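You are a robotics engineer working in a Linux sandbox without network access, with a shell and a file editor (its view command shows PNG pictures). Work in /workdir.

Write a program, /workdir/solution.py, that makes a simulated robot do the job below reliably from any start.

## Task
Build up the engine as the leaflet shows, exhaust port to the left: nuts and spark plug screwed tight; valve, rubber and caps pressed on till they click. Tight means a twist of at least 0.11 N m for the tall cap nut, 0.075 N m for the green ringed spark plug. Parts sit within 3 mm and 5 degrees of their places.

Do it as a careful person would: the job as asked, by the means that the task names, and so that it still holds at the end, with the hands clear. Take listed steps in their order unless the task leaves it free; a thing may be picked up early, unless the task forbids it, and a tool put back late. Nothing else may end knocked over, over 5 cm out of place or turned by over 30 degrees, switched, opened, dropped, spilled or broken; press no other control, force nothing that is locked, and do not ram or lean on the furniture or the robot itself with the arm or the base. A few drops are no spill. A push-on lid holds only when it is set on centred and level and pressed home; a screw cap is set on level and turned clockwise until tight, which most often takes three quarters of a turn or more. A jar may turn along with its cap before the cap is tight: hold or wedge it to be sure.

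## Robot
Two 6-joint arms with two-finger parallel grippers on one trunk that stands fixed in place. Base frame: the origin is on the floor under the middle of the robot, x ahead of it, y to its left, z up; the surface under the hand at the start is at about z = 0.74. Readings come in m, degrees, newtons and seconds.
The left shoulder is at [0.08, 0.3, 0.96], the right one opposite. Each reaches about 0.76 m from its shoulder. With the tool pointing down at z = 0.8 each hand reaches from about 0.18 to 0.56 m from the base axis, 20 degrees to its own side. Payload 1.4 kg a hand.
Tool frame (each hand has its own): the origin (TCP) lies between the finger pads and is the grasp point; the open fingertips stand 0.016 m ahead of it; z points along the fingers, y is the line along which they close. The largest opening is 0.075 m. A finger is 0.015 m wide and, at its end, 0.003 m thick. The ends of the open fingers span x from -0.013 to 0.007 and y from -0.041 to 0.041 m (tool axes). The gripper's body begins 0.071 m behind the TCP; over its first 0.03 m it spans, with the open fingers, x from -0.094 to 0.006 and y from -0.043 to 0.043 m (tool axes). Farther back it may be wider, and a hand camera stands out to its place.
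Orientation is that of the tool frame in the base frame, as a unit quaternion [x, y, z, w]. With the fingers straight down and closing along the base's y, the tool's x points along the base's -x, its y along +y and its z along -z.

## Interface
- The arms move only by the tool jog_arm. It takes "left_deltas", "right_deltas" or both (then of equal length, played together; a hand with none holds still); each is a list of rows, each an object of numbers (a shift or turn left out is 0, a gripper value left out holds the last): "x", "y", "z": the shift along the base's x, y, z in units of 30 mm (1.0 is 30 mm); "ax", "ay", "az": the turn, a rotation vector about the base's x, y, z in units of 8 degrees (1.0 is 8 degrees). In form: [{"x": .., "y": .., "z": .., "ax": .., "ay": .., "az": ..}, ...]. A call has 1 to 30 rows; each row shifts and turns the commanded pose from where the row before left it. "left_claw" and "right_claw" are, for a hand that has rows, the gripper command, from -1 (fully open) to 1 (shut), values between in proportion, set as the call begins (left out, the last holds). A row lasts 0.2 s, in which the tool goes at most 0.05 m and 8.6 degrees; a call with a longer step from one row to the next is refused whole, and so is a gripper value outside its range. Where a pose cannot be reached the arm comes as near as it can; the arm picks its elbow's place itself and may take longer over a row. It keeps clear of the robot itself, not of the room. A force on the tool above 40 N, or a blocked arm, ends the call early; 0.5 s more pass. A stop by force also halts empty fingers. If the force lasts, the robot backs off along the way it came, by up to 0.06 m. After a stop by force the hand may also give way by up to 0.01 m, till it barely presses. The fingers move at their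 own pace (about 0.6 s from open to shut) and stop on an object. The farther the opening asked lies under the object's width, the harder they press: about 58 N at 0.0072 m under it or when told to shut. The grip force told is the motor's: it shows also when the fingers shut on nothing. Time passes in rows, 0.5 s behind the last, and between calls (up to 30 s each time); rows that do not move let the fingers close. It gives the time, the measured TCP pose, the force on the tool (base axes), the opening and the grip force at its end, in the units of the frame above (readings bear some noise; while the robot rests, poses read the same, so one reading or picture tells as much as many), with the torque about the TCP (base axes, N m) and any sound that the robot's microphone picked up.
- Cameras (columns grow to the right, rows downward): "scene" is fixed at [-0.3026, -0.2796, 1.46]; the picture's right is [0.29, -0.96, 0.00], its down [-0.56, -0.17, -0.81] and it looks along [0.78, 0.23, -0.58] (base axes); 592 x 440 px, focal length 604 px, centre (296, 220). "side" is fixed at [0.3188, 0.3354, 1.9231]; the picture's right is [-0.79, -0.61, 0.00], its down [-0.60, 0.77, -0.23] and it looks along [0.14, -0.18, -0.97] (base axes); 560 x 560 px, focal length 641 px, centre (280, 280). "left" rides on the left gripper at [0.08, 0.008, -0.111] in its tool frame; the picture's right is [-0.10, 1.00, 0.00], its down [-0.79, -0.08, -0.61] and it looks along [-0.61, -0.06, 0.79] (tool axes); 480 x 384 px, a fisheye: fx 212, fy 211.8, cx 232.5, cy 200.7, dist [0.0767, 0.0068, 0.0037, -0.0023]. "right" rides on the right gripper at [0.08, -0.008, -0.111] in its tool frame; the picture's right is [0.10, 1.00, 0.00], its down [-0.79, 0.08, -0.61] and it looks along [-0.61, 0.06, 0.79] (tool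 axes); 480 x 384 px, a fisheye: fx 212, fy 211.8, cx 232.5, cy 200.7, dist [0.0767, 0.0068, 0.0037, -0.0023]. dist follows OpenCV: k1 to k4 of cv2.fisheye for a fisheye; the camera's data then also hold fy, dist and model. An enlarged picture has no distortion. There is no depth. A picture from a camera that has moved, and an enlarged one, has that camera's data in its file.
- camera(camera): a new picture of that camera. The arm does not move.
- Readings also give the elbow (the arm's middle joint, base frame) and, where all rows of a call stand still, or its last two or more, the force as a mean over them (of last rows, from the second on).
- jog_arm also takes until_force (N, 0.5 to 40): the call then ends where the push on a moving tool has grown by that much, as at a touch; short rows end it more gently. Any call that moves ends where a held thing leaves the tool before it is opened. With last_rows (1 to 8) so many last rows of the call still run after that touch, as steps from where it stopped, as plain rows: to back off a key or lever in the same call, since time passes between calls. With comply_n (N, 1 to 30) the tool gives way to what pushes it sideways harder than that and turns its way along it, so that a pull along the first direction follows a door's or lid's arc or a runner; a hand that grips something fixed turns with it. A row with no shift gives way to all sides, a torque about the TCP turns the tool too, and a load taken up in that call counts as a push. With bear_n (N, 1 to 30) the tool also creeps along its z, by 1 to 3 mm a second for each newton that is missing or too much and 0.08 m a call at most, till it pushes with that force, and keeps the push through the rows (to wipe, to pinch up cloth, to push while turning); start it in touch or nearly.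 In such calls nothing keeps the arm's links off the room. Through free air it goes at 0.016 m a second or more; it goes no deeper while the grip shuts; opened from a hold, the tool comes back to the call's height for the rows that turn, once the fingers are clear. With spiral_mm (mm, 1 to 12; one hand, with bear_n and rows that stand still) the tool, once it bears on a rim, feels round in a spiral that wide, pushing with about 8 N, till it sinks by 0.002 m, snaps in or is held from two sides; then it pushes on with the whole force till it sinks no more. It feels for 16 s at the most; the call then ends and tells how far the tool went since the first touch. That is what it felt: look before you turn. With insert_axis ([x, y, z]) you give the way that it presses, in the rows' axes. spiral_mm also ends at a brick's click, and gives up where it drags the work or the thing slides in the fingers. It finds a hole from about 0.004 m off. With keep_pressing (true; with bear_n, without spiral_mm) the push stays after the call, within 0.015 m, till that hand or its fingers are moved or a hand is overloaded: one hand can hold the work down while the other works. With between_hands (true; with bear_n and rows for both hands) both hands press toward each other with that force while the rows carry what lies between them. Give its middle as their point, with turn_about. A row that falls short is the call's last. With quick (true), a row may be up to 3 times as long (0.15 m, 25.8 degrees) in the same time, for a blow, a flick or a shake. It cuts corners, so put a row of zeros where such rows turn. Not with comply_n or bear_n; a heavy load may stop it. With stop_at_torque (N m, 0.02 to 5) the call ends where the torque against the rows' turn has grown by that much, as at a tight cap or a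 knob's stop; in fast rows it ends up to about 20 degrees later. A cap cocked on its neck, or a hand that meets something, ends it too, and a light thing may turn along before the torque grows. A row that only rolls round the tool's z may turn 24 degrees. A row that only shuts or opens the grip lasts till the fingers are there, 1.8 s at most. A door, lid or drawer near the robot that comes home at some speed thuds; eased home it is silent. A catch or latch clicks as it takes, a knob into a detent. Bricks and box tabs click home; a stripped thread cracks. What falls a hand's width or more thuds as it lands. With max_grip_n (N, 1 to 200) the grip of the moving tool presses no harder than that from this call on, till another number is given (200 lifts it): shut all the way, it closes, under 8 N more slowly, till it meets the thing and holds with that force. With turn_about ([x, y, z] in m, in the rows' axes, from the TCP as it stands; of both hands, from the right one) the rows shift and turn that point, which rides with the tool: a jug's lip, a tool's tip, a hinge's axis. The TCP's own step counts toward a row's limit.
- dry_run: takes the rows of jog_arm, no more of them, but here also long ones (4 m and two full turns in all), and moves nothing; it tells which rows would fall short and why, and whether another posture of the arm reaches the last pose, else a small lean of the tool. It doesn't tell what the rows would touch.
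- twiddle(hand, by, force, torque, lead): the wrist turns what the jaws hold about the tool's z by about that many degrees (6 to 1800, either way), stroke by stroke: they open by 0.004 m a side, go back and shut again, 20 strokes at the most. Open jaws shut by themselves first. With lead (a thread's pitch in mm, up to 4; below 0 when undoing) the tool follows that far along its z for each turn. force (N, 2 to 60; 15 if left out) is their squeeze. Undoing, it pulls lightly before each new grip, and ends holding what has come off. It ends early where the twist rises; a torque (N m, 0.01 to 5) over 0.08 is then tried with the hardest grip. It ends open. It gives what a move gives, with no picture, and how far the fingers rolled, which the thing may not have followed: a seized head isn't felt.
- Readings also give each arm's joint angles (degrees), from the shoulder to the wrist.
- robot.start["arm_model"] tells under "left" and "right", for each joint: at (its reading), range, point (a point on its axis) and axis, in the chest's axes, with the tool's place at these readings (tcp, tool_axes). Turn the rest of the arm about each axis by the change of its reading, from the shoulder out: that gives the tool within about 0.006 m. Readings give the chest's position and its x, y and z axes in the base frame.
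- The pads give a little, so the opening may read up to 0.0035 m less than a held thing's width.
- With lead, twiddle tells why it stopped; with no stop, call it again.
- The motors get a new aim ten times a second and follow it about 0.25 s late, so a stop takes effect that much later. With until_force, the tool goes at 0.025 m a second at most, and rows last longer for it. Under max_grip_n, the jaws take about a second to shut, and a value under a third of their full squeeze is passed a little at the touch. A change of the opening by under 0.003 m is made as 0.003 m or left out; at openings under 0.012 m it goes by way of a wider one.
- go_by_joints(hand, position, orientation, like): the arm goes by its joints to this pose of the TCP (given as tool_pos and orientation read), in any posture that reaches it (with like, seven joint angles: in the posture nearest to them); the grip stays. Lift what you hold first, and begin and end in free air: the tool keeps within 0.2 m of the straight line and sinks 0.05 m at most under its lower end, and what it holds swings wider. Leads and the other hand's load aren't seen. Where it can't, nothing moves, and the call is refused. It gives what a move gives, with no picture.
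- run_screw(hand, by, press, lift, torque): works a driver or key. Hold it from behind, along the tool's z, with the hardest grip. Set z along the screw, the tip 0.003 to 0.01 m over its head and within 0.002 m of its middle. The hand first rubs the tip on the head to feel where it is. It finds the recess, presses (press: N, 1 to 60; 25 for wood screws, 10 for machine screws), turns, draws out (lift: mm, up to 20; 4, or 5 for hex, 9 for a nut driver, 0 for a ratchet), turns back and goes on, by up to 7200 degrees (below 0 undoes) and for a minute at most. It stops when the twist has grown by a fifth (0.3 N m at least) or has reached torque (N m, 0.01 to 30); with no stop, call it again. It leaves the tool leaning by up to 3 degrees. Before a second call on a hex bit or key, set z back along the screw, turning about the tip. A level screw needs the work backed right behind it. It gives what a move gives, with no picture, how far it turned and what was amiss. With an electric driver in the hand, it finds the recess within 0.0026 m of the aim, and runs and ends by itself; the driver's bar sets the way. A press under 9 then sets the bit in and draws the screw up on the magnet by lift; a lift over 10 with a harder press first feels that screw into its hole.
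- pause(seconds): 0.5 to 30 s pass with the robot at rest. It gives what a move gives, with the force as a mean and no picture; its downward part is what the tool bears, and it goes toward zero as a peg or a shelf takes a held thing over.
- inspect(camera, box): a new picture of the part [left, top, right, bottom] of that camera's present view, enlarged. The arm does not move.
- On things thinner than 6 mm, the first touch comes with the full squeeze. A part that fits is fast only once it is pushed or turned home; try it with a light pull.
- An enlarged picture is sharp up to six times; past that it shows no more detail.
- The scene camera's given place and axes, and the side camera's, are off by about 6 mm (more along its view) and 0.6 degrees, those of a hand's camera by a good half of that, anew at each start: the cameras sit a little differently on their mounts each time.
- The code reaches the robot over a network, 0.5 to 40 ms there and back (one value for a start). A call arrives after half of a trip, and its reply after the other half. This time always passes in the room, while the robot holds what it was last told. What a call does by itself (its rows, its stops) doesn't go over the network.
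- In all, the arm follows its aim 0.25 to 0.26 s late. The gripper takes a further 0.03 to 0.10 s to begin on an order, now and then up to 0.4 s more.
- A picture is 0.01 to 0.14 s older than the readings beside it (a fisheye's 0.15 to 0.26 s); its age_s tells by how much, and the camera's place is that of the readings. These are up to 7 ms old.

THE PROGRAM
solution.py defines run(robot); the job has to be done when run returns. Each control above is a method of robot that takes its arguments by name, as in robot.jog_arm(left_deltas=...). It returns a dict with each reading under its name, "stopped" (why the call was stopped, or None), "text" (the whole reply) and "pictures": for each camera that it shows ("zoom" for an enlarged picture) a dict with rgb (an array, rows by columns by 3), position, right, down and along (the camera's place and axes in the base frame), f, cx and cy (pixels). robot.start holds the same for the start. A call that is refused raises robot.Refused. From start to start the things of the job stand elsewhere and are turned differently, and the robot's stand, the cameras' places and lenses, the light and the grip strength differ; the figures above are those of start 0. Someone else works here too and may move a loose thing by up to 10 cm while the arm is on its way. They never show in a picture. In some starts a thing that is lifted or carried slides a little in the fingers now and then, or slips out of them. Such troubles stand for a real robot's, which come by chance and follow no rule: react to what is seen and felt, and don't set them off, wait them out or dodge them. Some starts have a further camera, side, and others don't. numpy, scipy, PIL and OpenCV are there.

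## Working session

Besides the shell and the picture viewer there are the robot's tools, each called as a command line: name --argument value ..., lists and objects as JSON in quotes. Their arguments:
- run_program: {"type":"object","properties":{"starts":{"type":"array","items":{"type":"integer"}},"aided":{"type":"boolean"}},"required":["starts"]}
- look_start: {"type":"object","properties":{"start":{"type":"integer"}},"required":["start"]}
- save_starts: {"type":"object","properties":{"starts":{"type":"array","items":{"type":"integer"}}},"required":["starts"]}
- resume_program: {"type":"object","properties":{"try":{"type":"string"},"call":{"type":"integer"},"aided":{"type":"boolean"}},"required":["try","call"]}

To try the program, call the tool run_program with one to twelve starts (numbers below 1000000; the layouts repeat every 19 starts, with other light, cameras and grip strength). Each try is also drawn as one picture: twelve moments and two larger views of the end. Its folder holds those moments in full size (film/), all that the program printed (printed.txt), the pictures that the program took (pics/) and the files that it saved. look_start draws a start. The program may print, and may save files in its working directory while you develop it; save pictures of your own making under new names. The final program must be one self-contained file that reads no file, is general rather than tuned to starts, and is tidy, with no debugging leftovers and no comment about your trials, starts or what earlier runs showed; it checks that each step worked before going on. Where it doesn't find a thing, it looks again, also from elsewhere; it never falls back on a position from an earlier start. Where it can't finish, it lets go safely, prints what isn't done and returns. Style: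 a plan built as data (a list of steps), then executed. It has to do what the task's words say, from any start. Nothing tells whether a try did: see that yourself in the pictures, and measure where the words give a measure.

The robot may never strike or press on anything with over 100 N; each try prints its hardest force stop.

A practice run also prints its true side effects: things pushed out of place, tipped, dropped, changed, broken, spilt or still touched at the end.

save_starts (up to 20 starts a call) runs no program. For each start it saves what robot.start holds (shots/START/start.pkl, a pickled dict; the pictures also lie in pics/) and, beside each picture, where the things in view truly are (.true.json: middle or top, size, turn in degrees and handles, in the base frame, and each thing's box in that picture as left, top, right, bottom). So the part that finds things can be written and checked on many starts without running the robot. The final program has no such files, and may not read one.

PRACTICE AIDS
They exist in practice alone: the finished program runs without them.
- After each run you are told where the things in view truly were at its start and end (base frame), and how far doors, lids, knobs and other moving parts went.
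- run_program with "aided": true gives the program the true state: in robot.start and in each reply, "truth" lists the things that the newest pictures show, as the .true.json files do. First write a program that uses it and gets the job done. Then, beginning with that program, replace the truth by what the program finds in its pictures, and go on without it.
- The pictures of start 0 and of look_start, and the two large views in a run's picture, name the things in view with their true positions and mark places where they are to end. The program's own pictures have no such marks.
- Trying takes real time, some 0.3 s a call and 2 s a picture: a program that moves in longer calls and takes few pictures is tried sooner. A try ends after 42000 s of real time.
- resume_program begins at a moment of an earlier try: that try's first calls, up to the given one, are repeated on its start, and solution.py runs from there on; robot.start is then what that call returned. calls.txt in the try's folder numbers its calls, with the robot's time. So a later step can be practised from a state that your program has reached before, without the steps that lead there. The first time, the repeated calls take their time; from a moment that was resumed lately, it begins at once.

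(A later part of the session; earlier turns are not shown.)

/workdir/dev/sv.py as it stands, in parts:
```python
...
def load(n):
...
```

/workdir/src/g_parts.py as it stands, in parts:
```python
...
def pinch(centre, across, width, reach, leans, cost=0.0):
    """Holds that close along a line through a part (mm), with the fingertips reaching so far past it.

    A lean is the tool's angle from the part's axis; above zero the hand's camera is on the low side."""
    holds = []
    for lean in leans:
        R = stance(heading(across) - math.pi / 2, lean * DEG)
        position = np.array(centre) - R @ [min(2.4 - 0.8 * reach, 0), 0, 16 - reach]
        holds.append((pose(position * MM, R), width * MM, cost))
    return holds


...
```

run_program --starts '[149,161,163,164,166,171,176,177,178,193]'

```text
start 149: the program ran to its end; ended at 4121 s after 2550 calls; force stops 0; side effects: none; picture: runs/091_start149/film.png
truly, at the start (base frame, m): base gasket middle [0.28, 0.164, 0.755], turned -97.0 degrees; copper head gasket middle [0.296, 0.283, 0.755], turned -97.0 degrees; finned barrel middle [0.44, 0.126, 0.777], turned 118.0 degrees; cylinder head middle [0.441, 0.286, 0.756], turned -80.0 degrees; hollow dowel middle [0.488, 0.005, 0.754], turned -15.0 degrees; hollow dowel middle [0.213, 0.069, 0.748], turned 175.0 degrees; thick washer middle [0.258, 0.025, 0.756], turned -90.0 degrees; thick washer middle [0.258, -0.025, 0.756], turned -90.0 degrees; thick washer middle [0.258, -0.075, 0.756], turned -90.0 degrees; thick washer middle [0.258, -0.125, 0.756], turned -90.0 degrees; tall cap nut middle [0.346, 0.045, 0.747], turned -179.0 degrees; tall cap nut middle [0.346, -0.067, 0.746], turned -166.0 degrees; tall cap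 nut middle [0.298, -0.101, 0.754], turned 91.0 degrees; tall cap nut middle [0.328, -0.135, 0.754], turned 5.0 degrees; green ringed spark plug middle [0.529, -0.198, 0.753], turned 0.0 degrees; plug cap middle [0.306, -0.273, 0.75], turned 166.0 degrees
truly, at the end (base frame, m): base gasket middle [0.441, -0.04, 0.833], turned 90.0 degrees; copper head gasket middle [0.44, -0.04, 0.898], turned -180.0 degrees; finned barrel middle [0.44, -0.029, 0.86], turned -90.0 degrees; cylinder head middle [0.44, -0.04, 0.915], turned -91.0 degrees; hollow dowel middle [0.411, -0.011, 0.835], turned 55.0 degrees; hollow dowel middle [0.469, -0.069, 0.835], turned 96.0 degrees; thick washer middle [0.469, -0.011, 0.912], turned -45.0 degrees; thick washer middle [0.411, -0.011, 0.912], turned -74.0 degrees; thick washer middle [0.469, -0.069, 0.912], turned -56.0 degrees; thick washer middle [0.411, -0.069, 0.912], turned -66.0 degrees; tall cap nut middle [0.469, -0.011, 0.926], turned 132.0 degrees; tall cap nut middle [0.469, -0.069, 0.926], turned 112.0 degrees; tall cap nut middle [0.411, -0.011, 0.926], turned 155.0 degrees; tall cap nut middle [0.411, -0.069, 0.926], turned 144.0 degrees; green ringed spark plug middle [0.44, -0.04, 0.934], turned -120.0 degrees; plug cap middle [0.44, -0.04, 0.962], turned 112.0 degrees
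washer: the fingers have missed the washer
washer: the fingers have missed the washer
The engine is built up.

start 161: the program ran to its end; ended at 3738 s after 2304 calls; force stops 0; side effects: none; picture: runs/091_start161/film.png
truly, at the start (base frame, m): base gasket middle [0.32, 0.125, 0.755], turned -105.0 degrees; copper head gasket middle [0.351, 0.241, 0.755], turned -105.0 degrees; finned barrel middle [0.511, 0.103, 0.777], turned 93.0 degrees; cylinder head middle [0.511, 0.3, 0.756], turned -16.0 degrees; hollow dowel middle [0.662, 0.052, 0.748], turned -68.0 degrees; hollow dowel middle [0.408, -0.37, 0.748], turned -119.0 degrees; thick washer middle [0.308, -0.025, 0.756], turned -90.0 degrees; thick washer middle [0.308, -0.075, 0.756], turned -90.0 degrees; thick washer middle [0.308, -0.125, 0.756], turned -90.0 degrees; thick washer middle [0.308, -0.175, 0.756], turned -90.0 degrees; tall cap nut middle [0.392, -0.057, 0.752], turned 65.0 degrees; tall cap nut middle [0.405, -0.104, 0.747], turned -170.0 degrees; tall cap nut middle [0.35, -0.125, 0.761], turned -90.0 degrees; tall cap nut middle [0.293, -0.274, 0.747], turned -171.0 degrees; green ringed spark plug middle [0.586, -0.253, 0.75], turned -114.0 degrees; plug cap middle [0.474, -0.322, 0.75], turned -133.0 degrees
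truly, at the end (base frame, m): base gasket middle [0.49, -0.089, 0.833], turned 90.0 degrees; copper head gasket middle [0.49, -0.09, 0.898], turned -90.0 degrees; finned barrel middle [0.49, -0.079, 0.86], turned -90.0 degrees; cylinder head middle [0.49, -0.09, 0.915], turned -90.0 degrees; hollow dowel middle [0.461, -0.061, 0.835], turned -51.0 degrees; hollow dowel middle [0.519, -0.119, 0.835], turned -54.0 degrees; thick washer middle [0.519, -0.061, 0.912], turned -74.0 degrees; thick washer middle [0.461, -0.119, 0.912], turned -43.0 degrees; thick washer middle [0.519, -0.119, 0.912], turned -85.0 degrees; thick washer middle [0.461, -0.061, 0.912], turned -59.0 degrees; tall cap nut middle [0.519, -0.061, 0.926], turned -54.0 degrees; tall cap nut middle [0.461, -0.119, 0.926], turned 158.0 degrees; tall cap nut middle [0.519, -0.119, 0.926], turned -74.0 degrees; tall cap nut middle [0.461, -0.061, 0.926], turned 120.0 degrees; green ringed spark plug middle [0.49, -0.09, 0.934], turned -107.0 degrees; plug cap middle [0.49, -0.09, 0.962], turned -95.0 degrees
nut: the right arm was stopped: stopped in row 20 (right hand): the held thing left the tool; the commanded pose is now the measured one
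The engine is built up.

start 163: the program ran to its end; ended at 3576 s after 2277 calls; force stops 0; side effects: none; picture: runs/091_start163/film.png
truly, at the start (base frame, m): base gasket middle [0.545, 0.182, 0.755], turned -135.0 degrees; copper head gasket middle [0.631, 0.266, 0.755], turned -135.0 degrees; finned barrel middle [0.638, 0.054, 0.777], turned 82.0 degrees; cylinder head middle [0.807, 0.23, 0.756], turned -84.0 degrees; hollow dowel middle [0.443, 0.21, 0.748], turned -46.0 degrees; hollow dowel middle [0.26, -0.03, 0.756], turned -85.0 degrees; thick washer middle [0.412, 0.118, 0.756], turned -135.0 degrees; thick washer middle [0.377, 0.083, 0.756], turned -135.0 degrees; thick washer middle [0.342, 0.047, 0.756], turned -135.0 degrees; thick washer middle [0.306, 0.012, 0.756], turned -135.0 degrees; tall cap nut middle [0.461, 0.061, 0.754], turned 119.0 degrees; tall cap nut middle [0.354, 0.139, 0.747], turned -13.0 degrees; tall cap nut middle [0.374, -0.022, 0.754], turned -112.0 degrees; tall cap nut middle [0.23, -0.099, 0.747], turned 80.0 degrees; green ringed spark plug middle [0.29, -0.294, 0.791], turned -121.0 degrees; plug cap middle [0.276, -0.196, 0.75], turned -126.0 degrees
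truly, at the end (base frame, m): base gasket middle [0.494, -0.056, 0.833], turned -135.0 degrees; copper head gasket middle [0.494, -0.056, 0.898], turned -135.0 degrees; finned barrel middle [0.503, -0.049, 0.86], turned -135.0 degrees; cylinder head middle [0.495, -0.056, 0.915], turned -135.0 degrees; hollow dowel middle [0.495, -0.016, 0.835], turned -80.0 degrees; hollow dowel middle [0.495, -0.098, 0.835], turned -146.0 degrees; thick washer middle [0.536, -0.056, 0.912], turned -60.0 degrees; thick washer middle [0.454, -0.057, 0.912], turned -65.0 degrees; thick washer middle [0.495, -0.097, 0.912], turned -57.0 degrees; thick washer middle [0.495, -0.016, 0.912], turned 153.0 degrees; tall cap nut middle [0.495, -0.016, 0.926], turned 56.0 degrees; tall cap nut middle [0.536, -0.057, 0.926], turned 38.0 degrees; tall cap nut middle [0.495, -0.098, 0.926], turned 114.0 degrees; tall cap nut middle [0.454, -0.057, 0.926], turned 138.0 degrees; green ringed spark plug middle [0.495, -0.056, 0.934], turned -148.0 degrees; plug cap middle [0.495, -0.056, 0.962], turned -116.0 degrees
washer: the fingers have missed the washer
The engine is built up.

start 164: the program ran to its end; ended at 2161 s after 1257 calls; force stops 1, the hardest at 40 N; side effects: none; picture: runs/091_start164/film.png
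truly, at the start (base frame, m): base gasket middle [0.228, 0.459, 0.755], turned -92.0 degrees; copper head gasket middle [0.232, 0.579, 0.755], turned -92.0 degrees; finned barrel middle [0.387, 0.444, 0.777], turned -144.0 degrees; cylinder head middle [0.406, 0.645, 0.756], turned -53.0 degrees; hollow dowel middle [0.526, 0.463, 0.748], turned -106.0 degrees; hollow dowel middle [0.301, 0.166, 0.748], turned -42.0 degrees; thick washer middle [0.208, 0.325, 0.756], turned -90.0 degrees; thick washer middle [0.208, 0.275, 0.756], turned -90.0 degrees; thick washer middle [0.208, 0.225, 0.756], turned -90.0 degrees; thick washer middle [0.208, 0.175, 0.756], turned -90.0 degrees; tall cap nut middle [0.309, 0.323, 0.75], turned 44.0 degrees; tall cap nut middle [0.301, 0.264, 0.747], turned -36.0 degrees; tall cap nut middle [0.25, 0.225, 0.761], turned -90.0 degrees; tall cap nut middle [0.195, 0.059, 0.747], turned -110.0 degrees; green ringed spark plug middle [0.619, 0.011, 0.75], turned 100.0 degrees; plug cap middle [0.234, 0.003, 0.75], turned 139.0 degrees
truly, at the end (base frame, m): base gasket middle [0.39, 0.259, 0.833], turned -90.0 degrees; copper head gasket middle [0.389, 0.26, 0.898], turned -90.0 degrees; finned barrel middle [0.39, 0.271, 0.86], turned -90.0 degrees; cylinder head middle [0.39, 0.26, 0.915], turned -90.0 degrees; hollow dowel middle [0.419, 0.231, 0.835], turned -72.0 degrees; thick washer middle [0.36, 0.231, 0.912], turned 106.0 degrees; thick washer middle [0.192, 0.262, 0.749], turned -92.0 degrees; thick washer middle [0.361, 0.289, 0.912], turned -175.0 degrees; thick washer middle [0.419, 0.231, 0.912], turned 3.0 degrees; tall cap nut middle [0.309, 0.323, 0.75], turned 44.0 degrees; tall cap nut middle [0.448, 0.514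, 0.747], turned 120.0 degrees; tall cap nut middle [0.243, 0.224, 0.761], turned -130.0 degrees; tall cap nut middle [0.195, 0.059, 0.747], turned -110.0 degrees; green ringed spark plug middle [0.619, 0.011, 0.75], turned 100.0 degrees; plug cap middle [0.234, 0.003, 0.75], turned 139.0 degrees; reed valve middle [0.39, 0.174, 0.824], turned 90.0 degrees
dowel: the left arm was stopped: stopped in row 12 (left hand): the force on the tool passed its limit at 40 N (the readings are from after the stop); the commanded pose is now the measured one
washer: the washer does not go on
washer: the fingers have missed the washer
washer: the fingers have missed the washer
washer: the left arm was stopped: out of reach
washer: the fingers have missed the washer
washer: no hand can get at the washer
washer: no hand can get at the washer
washer: no hand can get at the washer
washer: no hand can get at the washer
washer: no hand can get at the washer
washer: no hand can get at the washer
washer: no hand can get at the washer
washer: no hand can get at the washer
Not done: washer, nut, nut, nut, nut, plug, plug cap.

start 166: the program ran to its end; ended at 3250 s after 2043 calls; force stops 0; side effects: none; picture: runs/091_start166/film.png
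truly, at the start (base frame, m): base gasket middle [0.521, 0.106, 0.755], turned -141.0 degrees; copper head gasket middle [0.615, 0.182, 0.755], turned -141.0 degrees; finned barrel middle [0.652, 0.009, 0.777], turned -103.0 degrees; cylinder head middle [0.77, 0.098, 0.756], turned 45.0 degrees; hollow dowel middle [0.677, 0.29, 0.748], turned -165.0 degrees; hollow dowel middle [0.547, -0.214, 0.748], turned 101.0 degrees; thick washer middle [0.382, 0.042, 0.756], turned -138.0 degrees; thick washer middle [0.345, 0.008, 0.756], turned -138.0 degrees; thick washer middle [0.308, -0.025, 0.756], turned -138.0 degrees; thick washer middle [0.27, -0.059, 0.756], turned -138.0 degrees; tall cap nut middle [0.583, -0.11, 0.753], turned -104.0 degrees; tall cap nut middle [0.416, -0.053, 0.746], turned -73.0 degrees; tall cap nut middle [0.39, -0.111, 0.75], turned 50.0 degrees; tall cap nut middle [0.314, -0.115, 0.754], turned 26.0 degrees; green ringed spark plug middle [0.395, -0.451, 0.749], turned -180.0 degrees; plug cap middle [0.465, -0.337, 0.75], turned -145.0 degrees
truly, at the end (base frame, m): base gasket middle [0.494, -0.128, 0.833], turned -136.0 degrees; copper head gasket middle [0.495, -0.127, 0.898], turned -135.0 degrees; finned barrel middle [0.502, -0.12, 0.86], turned -135.0 degrees; cylinder head middle [0.495, -0.128, 0.915], turned 45.0 degrees; hollow dowel middle [0.495, -0.086, 0.835], turned 149.0 degrees; hollow dowel middle [0.495, -0.169, 0.835], turned 56.0 degrees; thick washer middle [0.537, -0.128, 0.912], turned -59.0 degrees; thick washer middle [0.495, -0.086, 0.912], turned -50.0 degrees; thick washer middle [0.495, -0.169, 0.912], turned 148.0 degrees; thick washer middle [0.454, -0.127, 0.912], turned 149.0 degrees;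 tall cap nut middle [0.536, -0.127, 0.926], turned 41.0 degrees; tall cap nut middle [0.454, -0.127, 0.926], turned -136.0 degrees; tall cap nut middle [0.495, -0.168, 0.926], turned 68.0 degrees; tall cap nut middle [0.495, -0.086, 0.926], turned 23.0 degrees; green ringed spark plug middle [0.495, -0.128, 0.934], turned -136.0 degrees; plug cap middle [0.495, -0.128, 0.962], turned 121.0 degrees
base gasket: the left arm was stopped: stopped in row 4 (left hand): the held thing left the tool; the commanded pose is now the measured one
The engine is built up.

start 171: the program ran to its end; ended at 3470 s after 2237 calls; force stops 0; side effects: none; picture: runs/091_start171/film.png
truly, at the start (base frame, m): base gasket middle [0.546, 0.226, 0.755], turned -135.0 degrees; copper head gasket middle [0.631, 0.312, 0.755], turned -135.0 degrees; finned barrel middle [0.677, 0.128, 0.777], turned -108.0 degrees; cylinder head middle [0.797, 0.244, 0.756], turned -70.0 degrees; hollow dowel middle [0.549, 0.329, 0.748], turned 131.0 degrees; thick washer middle [0.412, 0.118, 0.756], turned -135.0 degrees; thick washer middle [0.377, 0.083, 0.756], turned -135.0 degrees; thick washer middle [0.342, 0.047, 0.756], turned -135.0 degrees; thick washer middle [0.306, 0.012, 0.756], turned -135.0 degrees; tall cap nut middle [0.446, 0.052, 0.754], turned 167.0 degrees; tall cap nut middle [0.337, 0.097, 0.747], turned -22.0 degrees; tall cap nut middle [0.412, 0.011, 0.754], turned 81.0 degrees; tall cap nut middle [0.253, -0.034, 0.752], turned -47.0 degrees; green ringed spark plug middle [0.323, -0.139, 0.757], turned -135.0 degrees; plug cap middle [0.477, -0.206, 0.75], turned 31.0 degrees; reed valve middle [0.439, -0.369, 0.762], turned -157.0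 degrees
truly, at the end (base frame, m): base gasket middle [0.494, -0.057, 0.833], turned -135.0 degrees; copper head gasket middle [0.495, -0.056, 0.898], turned -135.0 degrees; finned barrel middle [0.503, -0.049, 0.86], turned -136.0 degrees; cylinder head middle [0.494, -0.056, 0.915], turned -135.0 degrees; hollow dowel middle [0.495, -0.016, 0.835], turned 81.0 degrees; thick washer middle [0.536, -0.057, 0.912], turned -60.0 degrees; thick washer middle [0.454, -0.056, 0.912], turned -75.0 degrees; thick washer middle [0.495, -0.097, 0.912], turned -62.0 degrees; thick washer middle [0.495, -0.015, 0.912], turned 158.0 degrees; tall cap nut middle [0.495, -0.016, 0.926], turned 87.0 degrees; tall cap nut middle [0.454, -0.057, 0.926], turned 131.0 degrees; tall cap nut middle [0.495, -0.098, 0.926], turned 133.0 degrees; tall cap nut middle [0.536, -0.057, 0.926], turned -157.0 degrees; green ringed spark plug middle [0.494, -0.056, 0.934], turned -135.0 degrees; plug cap middle [0.494, -0.056, 0.962], turned -173.0 degrees; reed valve middle [0.434, -0.117, 0.824], turned -135.0 degrees
head gasket: the left arm was stopped: stopped in row 7 (left hand): the held thing left the tool; the commanded pose is now the measured one
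The engine is built up.

start 176: the program ran to its end; ended at 3397 s after 2142 calls; force stops 0; side effects: none; picture: runs/091_start176/film.png
truly, at the start (base frame, m): base gasket middle [0.587, 0.174, 0.755], turned -144.0 degrees; copper head gasket middle [0.684, 0.245, 0.755], turned -144.0 degrees; finned barrel middle [0.633, -0.012, 0.777], turned -121.0 degrees; cylinder head middle [0.759, 0.124, 0.756], turned 81.0 degrees; hollow dowel middle [0.257, -0.061, 0.748], turned -103.0 degrees; hollow dowel middle [0.55, -0.25, 0.748], turned 63.0 degrees; thick washer middle [0.448, 0.083, 0.756], turned -135.0 degrees; thick washer middle [0.412, 0.047, 0.756], turned -135.0 degrees; thick washer middle [0.377, 0.012, 0.756], turned -135.0 degrees; thick washer middle [0.342, -0.023, 0.756], turned -135.0 degrees; tall cap nut middle [0.513, 0.073, 0.754], turned 154.0 degrees; tall cap nut middle [0.483, -0.014, 0.747], turned -33.0 degrees; tall cap nut middle [0.329, 0.041, 0.747], turned -77.0 degrees; tall cap nut middle [0.384, -0.076, 0.754], turned -83.0 degrees; green ringed spark plug middle [0.502, -0.309, 0.75], turned -168.0 degrees; plug cap middle [0.213, -0.22, 0.75], turned -144.0 degrees
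truly, at the end (base frame, m): base gasket middle [0.53, -0.092, 0.833], turned -134.0 degrees; copper head gasket middle [0.53, -0.091, 0.898], turned -135.0 degrees; finned barrel middle [0.538, -0.084, 0.86], turned -135.0 degrees; cylinder head middle [0.531, -0.092, 0.915], turned 45.0 degrees; hollow dowel middle [0.53, -0.051, 0.835], turned -61.0 degrees; hollow dowel middle [0.53, -0.133, 0.835], turned 55.0 degrees; thick washer middle [0.571, -0.092, 0.912], turned -46.0 degrees; thick washer middle [0.489, -0.091, 0.912], turned -62.0 degrees; thick washer middle [0.53, -0.132, 0.912], turned -61.0 degrees; thick washer middle [0.53, -0.05, 0.912], turned -56.0 degrees; tall cap nut middle [0.53, -0.051, 0.926], turned 33.0 degrees; tall cap nut middle [0.571, -0.092, 0.926], turned 71.0 degrees; tall cap nut middle [0.489, -0.092, 0.926], turned 52.0 degrees; tall cap nut middle [0.53, -0.133, 0.926], turned 23.0 degrees; green ringed spark plug middle [0.531, -0.092, 0.934], turned 136.0 degrees; plug cap middle [0.531, -0.092, 0.962], turned -175.0 degrees
The engine is built up.

start 177: the program ran to its end; ended at 3282 s after 2038 calls; force stops 0; side effects: none; picture: runs/091_start177/film.png
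truly, at the start (base frame, m): base gasket middle [0.515, 0.145, 0.755], turned -140.0 degrees; copper head gasket middle [0.606, 0.223, 0.755], turned -140.0 degrees; finned barrel middle [0.597, -0.013, 0.777], turned 123.0 degrees; cylinder head middle [0.759, 0.074, 0.756], turned -122.0 degrees; thick washer middle [0.412, 0.047, 0.756], turned -135.0 degrees; thick washer middle [0.377, 0.012, 0.756], turned -135.0 degrees; thick washer middle [0.342, -0.023, 0.756], turned -135.0 degrees; thick washer middle [0.306, -0.059, 0.756], turned -135.0 degrees; tall cap nut middle [0.442, 0.018, 0.761], turned -135.0 degrees; tall cap nut middle [0.407, -0.018, 0.761], turned -135.0 degrees; tall cap nut middle [0.371, -0.053, 0.761], turned -135.0 degrees; tall cap nut middle [0.287, -0.153, 0.747], turned 59.0 degrees; green ringed spark plug middle [0.266, -0.195, 0.75], turned 88.0 degrees; plug cap middle [0.522, -0.4, 0.75], turned -20.0 degrees; reed valve middle [0.553, -0.252, 0.762], turned -102.0 degrees; inlet rubber middle [0.468, -0.33, 0.755], turned 23.0 degrees
truly, at the end (base frame, m): base gasket middle [0.495, -0.127, 0.833], turned -135.0 degrees; copper head gasket middle [0.495, -0.126, 0.898], turned -135.0 degrees; finned barrel middle [0.503, -0.12, 0.86], turned -135.0 degrees; cylinder head middle [0.496, -0.128, 0.915], turned -135.0 degrees; thick washer middle [0.536, -0.127, 0.912], turned -50.0 degrees; thick washer middle [0.454, -0.128, 0.912], turned -46.0 degrees; thick washer middle [0.496, -0.169, 0.912], turned -57.0 degrees; thick washer middle [0.495, -0.086, 0.912], turned -53.0 degrees; tall cap nut middle [0.536, -0.127, 0.926], turned -121.0 degrees; tall cap nut middle [0.495, -0.086, 0.926], turned -148.0 degrees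; tall cap nut middle [0.495, -0.168, 0.926], turned -160.0 degrees; tall cap nut middle [0.454, -0.127, 0.926], turned 121.0 degrees; green ringed spark plug middle [0.496, -0.128, 0.934], turned -135.0 degrees; plug cap middle [0.496, -0.128, 0.962], turned -172.0 degrees; reed valve middle [0.434, -0.188, 0.824], turned -135.0 degrees; inlet rubber middle [0.434, -0.188, 0.851], turned 84.0 degrees
The engine is built up.

start 178: the program ran to its end; ended at 3824 s after 2372 calls; force stops 0; side effects: none; picture: runs/091_start178/film.png
truly, at the start (base frame, m): base gasket middle [0.51, 0.216, 0.755], turned -130.0 degrees; copper head gasket middle [0.587, 0.308, 0.755], turned -130.0 degrees; finned barrel middle [0.619, 0.046, 0.777], turned -25.0 degrees; cylinder head middle [0.718, 0.178, 0.756], turned -17.0 degrees; hollow dowel middle [0.503, 0.104, 0.756], turned -8.0 degrees; hollow dowel middle [0.462, 0.028, 0.748], turned -111.0 degrees; thick washer middle [0.412, 0.118, 0.756], turned -135.0 degrees; thick washer middle [0.377, 0.083, 0.756], turned -135.0 degrees; thick washer middle [0.342, 0.047, 0.756], turned -135.0 degrees; thick washer middle [0.306, 0.012, 0.756], turned -135.0 degrees; tall cap nut middle [0.554, 0.142, 0.747], turned 17.0 degrees; tall cap nut middle [0.361, 0.144, 0.747], turned 163.0 degrees; tall cap nut middle [0.382, -0.013, 0.754], turned 96.0 degrees; tall cap nut middle [0.344, -0.076, 0.747], turned 162.0 degrees; green ringed spark plug middle [0.629, -0.266, 0.75], turned -47.0 degrees; plug cap middle [0.246, -0.113, 0.75], turned -67.0 degrees
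truly, at the end (base frame, m): base gasket middle [0.494, -0.056, 0.833], turned -135.0 degrees; copper head gasket middle [0.495, -0.056, 0.898], turned -135.0 degrees; finned barrel middle [0.503, -0.049, 0.86], turned -134.0 degrees; cylinder head middle [0.494, -0.057, 0.915], turned -135.0 degrees; hollow dowel middle [0.495, -0.015, 0.835], turned -9.0 degrees; hollow dowel middle [0.495, -0.097, 0.835], turned -44.0 degrees; thick washer middle [0.536, -0.057, 0.912], turned -61.0 degrees; thick washer middle [0.454, -0.056, 0.912], turned -72.0 degrees; thick washer middle [0.495, -0.097, 0.912], turned -56.0 degrees; thick washer middle [0.496, -0.015, 0.912], turned -73.0 degrees; tall cap nut middle [0.495, -0.016, 0.926], turned 66.0 degrees; tall cap nut middle [0.454, -0.057, 0.926], turned 87.0 degrees; tall cap nut middle [0.495, -0.098, 0.926], turned 120.0 degrees; tall cap nut middle [0.536, -0.057, 0.926], turned 153.0 degrees; green ringed spark plug middle [0.494, -0.057, 0.934], turned -135.0 degrees; plug cap middle [0.494, -0.057, 0.962], turned -162.0 degrees
nut: the right arm was stopped: stopped in row 20 (right hand): the held thing left the tool; the commanded pose is now the measured one
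The engine is built up.

start 193: the program ran to its end; ended at 4031 s after 2469 calls; force stops 0; side effects: none; picture: runs/091_start193/film.png
truly, at the start (base frame, m): base gasket middle [0.545, 0.183, 0.755], turned -135.0 degrees; copper head gasket middle [0.629, 0.268, 0.755], turned -135.0 degrees; finned barrel middle [0.611, 0.067, 0.777], turned 57.0 degrees; cylinder head middle [0.796, 0.238, 0.756], turned 16.0 degrees; hollow dowel middle [0.53, 0.286, 0.748], turned -59.0 degrees; hollow dowel middle [0.425, -0.334, 0.748], turned -166.0 degrees; thick washer middle [0.412, 0.118, 0.756], turned -135.0 degrees; thick washer middle [0.377, 0.083, 0.756], turned -135.0 degrees; thick washer middle [0.342, 0.047, 0.756], turned -135.0 degrees; thick washer middle [0.306, 0.012, 0.756], turned -135.0 degrees; tall cap nut middle [0.476, 0.084, 0.754], turned 12.0 degrees; tall cap nut middle [0.377, 0.161, 0.747], turned -179.0 degrees; tall cap nut middle [0.371, 0.018, 0.761], turned -135.0 degrees; tall cap nut middle [0.294, 0.071, 0.747], turned 97.0 degrees; green ringed spark plug middle [0.469, -0.172, 0.756], turned -149.0 degrees; plug cap middle [0.373, -0.232, 0.75], turned 113.0 degrees
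truly, at the end (base frame, m): base gasket middle [0.495, -0.056, 0.833], turned -136.0 degrees; copper head gasket middle [0.495, -0.057, 0.898], turned -135.0 degrees; finned barrel middle [0.503, -0.049, 0.86], turned -135.0 degrees; cylinder head middle [0.496, -0.056, 0.915], turned 45.0 degrees; hollow dowel middle [0.495, -0.016, 0.835], turned -98.0 degrees; thick washer middle [0.536, -0.056, 0.912], turned -59.0 degrees; thick washer middle [0.454, -0.056, 0.912], turned -73.0 degrees; thick washer middle [0.495, -0.097, 0.912], turned -66.0 degrees; thick washer middle [0.495, -0.015, 0.912], turned 150.0 degrees; tall cap nut middle [0.495, -0.016, 0.926], turned 116.0 degrees; tall cap nut middle [0.536, -0.057, 0.926], turned 41.0 degrees; tall cap nut middle [0.495, -0.098, 0.926], turned -147.0 degrees; tall cap nut middle [0.454, -0.057, 0.926], turned 49.0 degrees; green ringed spark plug middle [0.496, -0.056, 0.934], turned -135.0 degrees; plug cap middle [0.496, -0.056, 0.962], turned -74.0 degrees; reed valve middle [0.434, -0.117, 0.824], turned 45.0 degrees
barrel: the barrel is not where it was
head gasket: the left arm was stopped: stopped in row 6 (left hand): the held thing left the tool; the commanded pose is now the measured one
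head gasket: the left arm was stopped: stopped in row 5 (left hand): the held thing left the tool; the commanded pose is now the measured one
plug: the right arm was stopped: stopped in row 8 (right hand): the held thing left the tool; the commanded pose is now the measured one
The engine is built up.
```

```bash
cd /workdir; cmp solution.py bak/solution_091.py && echo same
ls runs/091_start164/film; cat runs/091_start164/printed.txt | head -30; cat dev/ps.py; cat src/i_plan.py
```

```text
same
00_0s.png
01_52s.png
02_109s.png
03_213s.png
04_330s.png
05_508s.png
06_708s.png
07_922s.png
08_1159s.png
09_1471s.png
10_1826s.png
11_2161s.png
dowel: the left arm was stopped: stopped in row 12 (left hand): the force on the tool passed its limit at 40 N (the readings are from after the stop); the commanded pose is now the measured one
washer: the washer does not go on
washer: the fingers have missed the washer
washer: the fingers have missed the washer
washer: the left arm was stopped: out of reach
washer: the fingers have missed the washer
washer: no hand can get at the washer
washer: no hand can get at the washer
washer: no hand can get at the washer
washer: no hand can get at the washer
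washer: no hand can get at the washer
washer: no hand can get at the washer
washer: no hand can get at the washer
washer: no hand can get at the washer
Not done: washer, nut, nut, nut, nut, plug, plug cap.
"""sheet of a final-build run's pictures: ps.py RUN t0 t1 [every] [cols] [px] [minf]"""
import glob,json,os,sys,cv2,numpy as np
d='/workdir/runs/'+sys.argv[1];t0,t1=map(float,sys.argv[2:4]);a=list(map(int,sys.argv[4:]))+[1,8,190,0][len(sys.argv)-4:]
every,cols,px,minf=a
ins=[(int(c[0]),float(c[1])) for c in map(str.split,open(d+'/calls.txt')) if c[-1]=='inspect']
f=sorted(glob.glob(d+'/pics/*_zoom.png'),key=lambda f:int(os.path.basename(f).split('_')[0]))
P=[(n,t,p) for (n,t),p in zip(ins,f) if t0<=t<=t1 and json.load(open(p[:-3]+'json'))['f']>=minf][::every];ims=[]
for n,t,p in P:
    im=cv2.imread(p);im=(255*(im/255.)**(1/1.3)).astype(np.uint8);im=cv2.resize(im,(px,px),interpolation=cv2.INTER_AREA);cv2.putText(im,f'{n} {t:.0f}',(2,12),0,.42,(0,255,255),1);ims.append(im)
ims+=[ims[0]*0]*(-len(ims)%cols);print(len(P))
cv2.imwrite('/tmp/a.png',np.vstack([np.hstack(ims[k:k+cols]) for k in range(0,len(ims),cols)]))


# ---------------------------------------------------------------- the plan

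# Each step puts a part on its seat, a point in the frame of the part that bears it. At each of its gates (heights
# over the seat) the part enters something: it is lined up to within its play, and lowered by a depth, or at least
# by enough; where it sticks, it is stirred under a push. The fingers take it so low over the seat, and then
# finish the work. Lengths are in mm, the push is in N.
Step = collections.namedtuple("Step", "kind bearer seat gates play depth enough push low finish")

WASHER_STEPS = [Step(WASHER, None, (x, y, 171), (STUD_TOP - 171,), 0.5, 4.5, 1.3, 3, 9.5, "drop") for x, y in STUDS]
NUT_STEPS = [Step(NUT, None, (x, y, 173.5), (STUD_TOP - 173.5,), 0.6, 6, 2, 3, 2, "screw") for x, y in STUDS]

# A step that comes a second time sees that its part is still there: each washer's does so just before its nut's.
PLAN = [
    Step(OIL_CAP, None, (140, -12, 77.8), (10.2,), 0.6, 6, 1.3, 6, 0, "press"),
    Step(VALVE, None, (86, 0, 62), (26,), 0.8, 12, 6, 4, 0, "press"),
    Step(RUBBER, VALVE, (0, 0, 34), (10,), 0.7, 7, 3.5, 9, 0, "press"),
    *[Step(DOWEL, None, (x, y, 87), (STUD_TOP - 87,), 0.65, 7, 3, 3, 6, "drop") for x, y in STUDS[:2]],
    Step(BASE_GASKET, None, (0, 0, DECK), (STUD_TOP - DECK,), 0.9, 7, 3, 2, 48, "aim"),
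    Step(BARREL, None, (0, 0, 83.5), (STUD_TOP - 93.5, 48.7, 10), 1.0, 7, 3, 4, 0, "bed"),
    Step(HEAD_GASKET, None, (0, 0, 157.5), (STUD_TOP - 157.5,), 0.55, 7, 3, 2, 6, "drop"),
    Step(HEAD, None, (0, 0, 159), (STUD_TOP - 159,), 0.7, 7, 3, 4, 0, "bed"),
    *WASHER_STEPS,
    *itertools.chain(*zip(WASHER_STEPS, NUT_STEPS)),
    Step(PLUG, HEAD, (0, 0, 0), (12,), 0.8, 6, 2, 3, 3, "screw"),
    Step(PLUG_CAP, PLUG, (0, 0, 40), (29,), 0.7, 7, 3.5, 7, 0, "press"),
]
```

View /workdir/runs/091_start164/film.png

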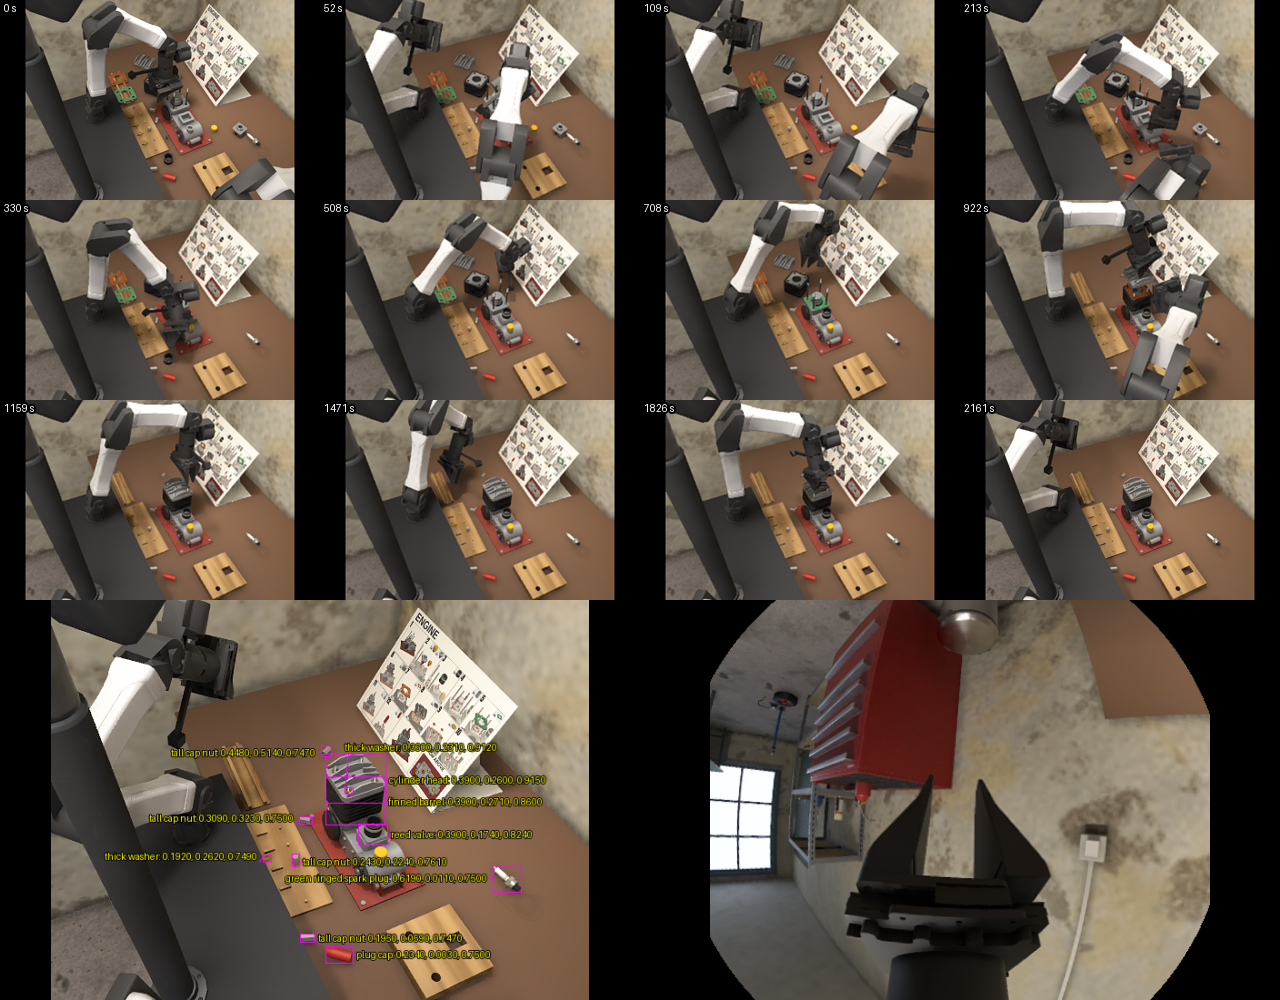

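```bash
cd /workdir; cat > /tmp/ends.py <<'E'
import glob,cv2,numpy as np,json,pickle
E={149:(.44,-.04),161:(.49,-.09),163:(.495,-.056),166:(.495,-.128),171:(.495,-.056),176:(.53,-.092),177:(.495,-.127),178:(.495,-.056),193:(.495,-.056)}
ims=[]
for s,(x,y) in E.items():
    f=sorted(glob.glob(f'runs/091_start{s}/film/*.png'))[-1]
    im=cv2.imread(f)
    js=sorted(glob.glob(f'runs/091_start{s}/pics/*scene.json'))
    print(s,f,im.shape,len(js))
    if js:
        j=json.load(open(js[0]));d=np.array([x-.03,y-.06,.86])-j['position']
        u=j['cx']+j['f']*d@j['right']/(d@j['along']);v=j['cy']+j['f']*d@j['down']/(d@j['along'])
        k=im.shape[1]/(2*j['cx']);u*=k;v*=k
    else: u,v=im.shape[1]*.55,im.shape[0]*.5
    r=int(im.shape[1]*.15)
    c=cv2.getRectSubPix(im,(2*r,2*r),(float(u),float(v)));c=cv2.resize(c,(420,420),interpolation=cv2.INTER_CUBIC)
    cv2.putText(c,str(s),(4,20),0,.7,(0,255,255),2);ims.append(c)
cv2.imwrite('/tmp/ends.png',np.vstack([np.hstack(ims[k:k+3]) for k in (0,3,6)]))
E
python3 /tmp/ends.py; head -5 runs/091_start149/calls.txt; grep -n "THREADS\b" -A3 src/*.py | head -20; grep -n "def screw" -A75 src/h_skills.py
```

```text
149 runs/091_start149/film/11_4121s.png (400, 640, 3) 1
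161 runs/091_start161/film/11_3738s.png (400, 640, 3) 1
163 runs/091_start163/film/11_3576s.png (400, 640, 3) 1
166 runs/091_start166/film/11_3250s.png (400, 640, 3) 1
171 runs/091_start171/film/11_3470s.png (400, 640, 3) 1
176 runs/091_start176/film/11_3397s.png (400, 640, 3) 1
177 runs/091_start177/film/11_3282s.png (400, 640, 3) 1
178 runs/091_start178/film/11_3824s.png (400, 640, 3) 1
193 runs/091_start193/film/11_4031s.png (400, 640, 3) 1
1 2.0 s jog_arm
2 3.3 s jog_arm
3 3.4 s inspect
4 4.7 s jog_arm
5 4.7 s inspect
src/g_parts.py:176:THREADS = {NUT: Thread(22, 3.5, 16, 0.026, 22, 1.05 * MM, 0.11), PLUG: Thread(48, 4, 28, 0.028, 30, 1.05 * MM, 0.09)}
src/g_parts.py-177-STRIDE = 7.5 * DEG
src/g_parts.py-178-PRESS_OPENINGS = {VALVE: 0.019, RUBBER: 0.028}
src/g_parts.py-179-STRADDLE = 0.016
--
src/j_job.py:244:                if self.screw(part, self.seat(step), THREADS[part.kind]):
src/j_job.py-245-                    return
src/j_job.py-246-                raise Trouble(f"the {part.name} is not tight")
src/j_job.py-247-            height = self.standing(step, part)
570:    def screw(self, part, seat, thread):
571-        """Turn a part on its thread till it sinks no more and the fingers slip. Tells whether it is tight."""
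572-        arm, poses = self.stroke(part, seat, thread)
573-        self.strokes.append((arm, poses[len(poses) // 2]))
574-        trace('stroke', arm.side, len(poses), angle(poses[0, :3, 2], -Z) / DEG)
575-        strokes, sinks = round(64 / (len(poses) - 1)), (len(poses) - 1) * STRIDE / (2 * math.pi) * thread.pitch
576-        height = gap(seat, part.world())[2]
577-
578-        def stroke():
579-            return shifted(poses, height * Z)
580-
581-        arm.other.park()
582-        arm.jaws(thread.opening)
583-        arm.travel(arm.postures(shifted(stroke()[0], (thread.rise + 8) * MM * Z))[0], rest=3)
584-        height = before = self.gauge(arm, part, seat, height)
585-        arm.glide(shifted(stroke()[0], thread.rise * MM * Z), step=0.006)
586-        easy, slips, stalls = [self.turn_once(arm, stroke(), thread)], 0, 0
587-        for count in range(1, 10 * strokes):
588-            twists = self.turn_once(arm, stroke(), thread, min(2 + 2 * stalls, 6))
589-            slips = slips + 1 if np.nanmax(twists - np.nanmedian(easy, 0)) > thread.twist else 0
590-            if not slips:
591-                easy.append(twists)
592-                height = max(height - sinks, min(height, 0))
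593-            if count % strokes == 0 or slips == 3:
594-                height = self.gauge(arm, part, seat, height)
595-            if count % strokes == 0:
596-                stalls, before = (stalls + 1 if before - height < 0.35 * strokes * sinks else 0), height
597-            firm = slips + 1.5 * stalls
598-            if firm >= 2.5 and height < 1.3 * MM or firm >= 7:
599-                break
600-        arm.lift(0.012 * Z)
601-        return firm >= 2.5 and height < 2.5 * MM
```

View /tmp/ends.png

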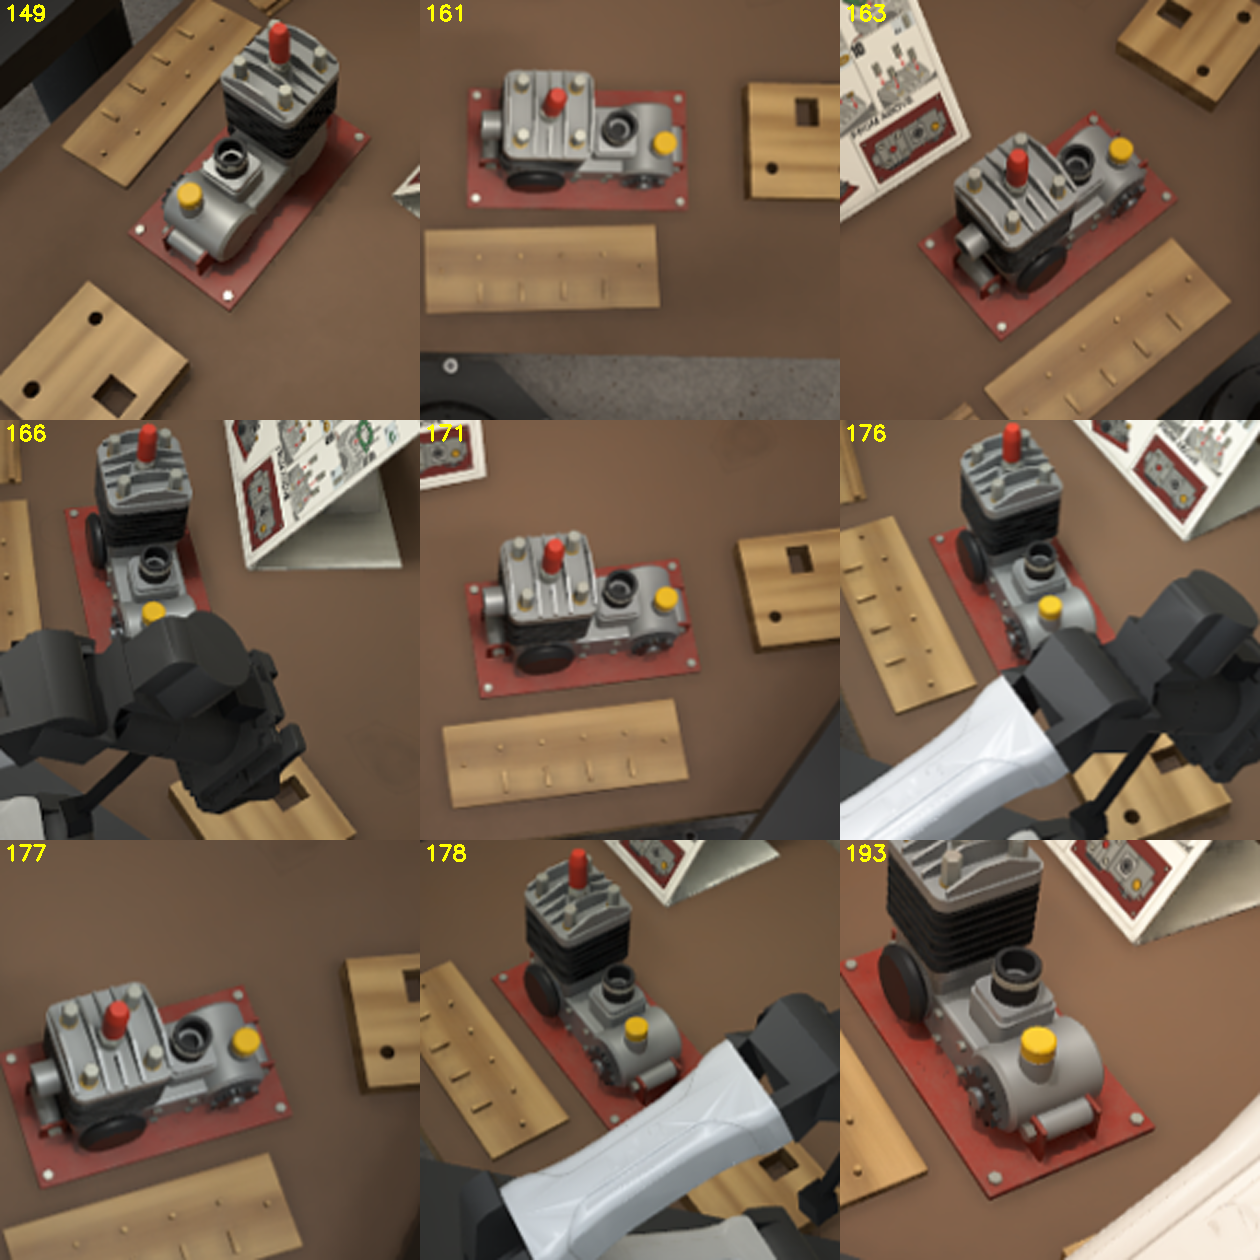

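```bash
cd /workdir; for s in 171 177 193; do python3 dev/ps.py 091_start$s 430 800 3 10 128 0; cp /tmp/a.png /tmp/d$s.png; done; python3 - <<'E'
import cv2,numpy as np
ims=[cv2.imread(f'/tmp/d{s}.png') for s in (171,177,193)]
print([i.shape for i in ims])
cv2.imwrite('/tmp/dow.png',np.vstack([np.vstack([i,np.full((10,i.shape[1],3),255,np.uint8)]) for i in ims]))
E
python3 dev/ps.py 091_start164 1000 2161 4 10 128 0; cp /tmp/a.png /tmp/w164.png
```

```text
70
39
46
[(896, 1280, 3), (512, 1280, 3), (640, 1280, 3)]
58
```

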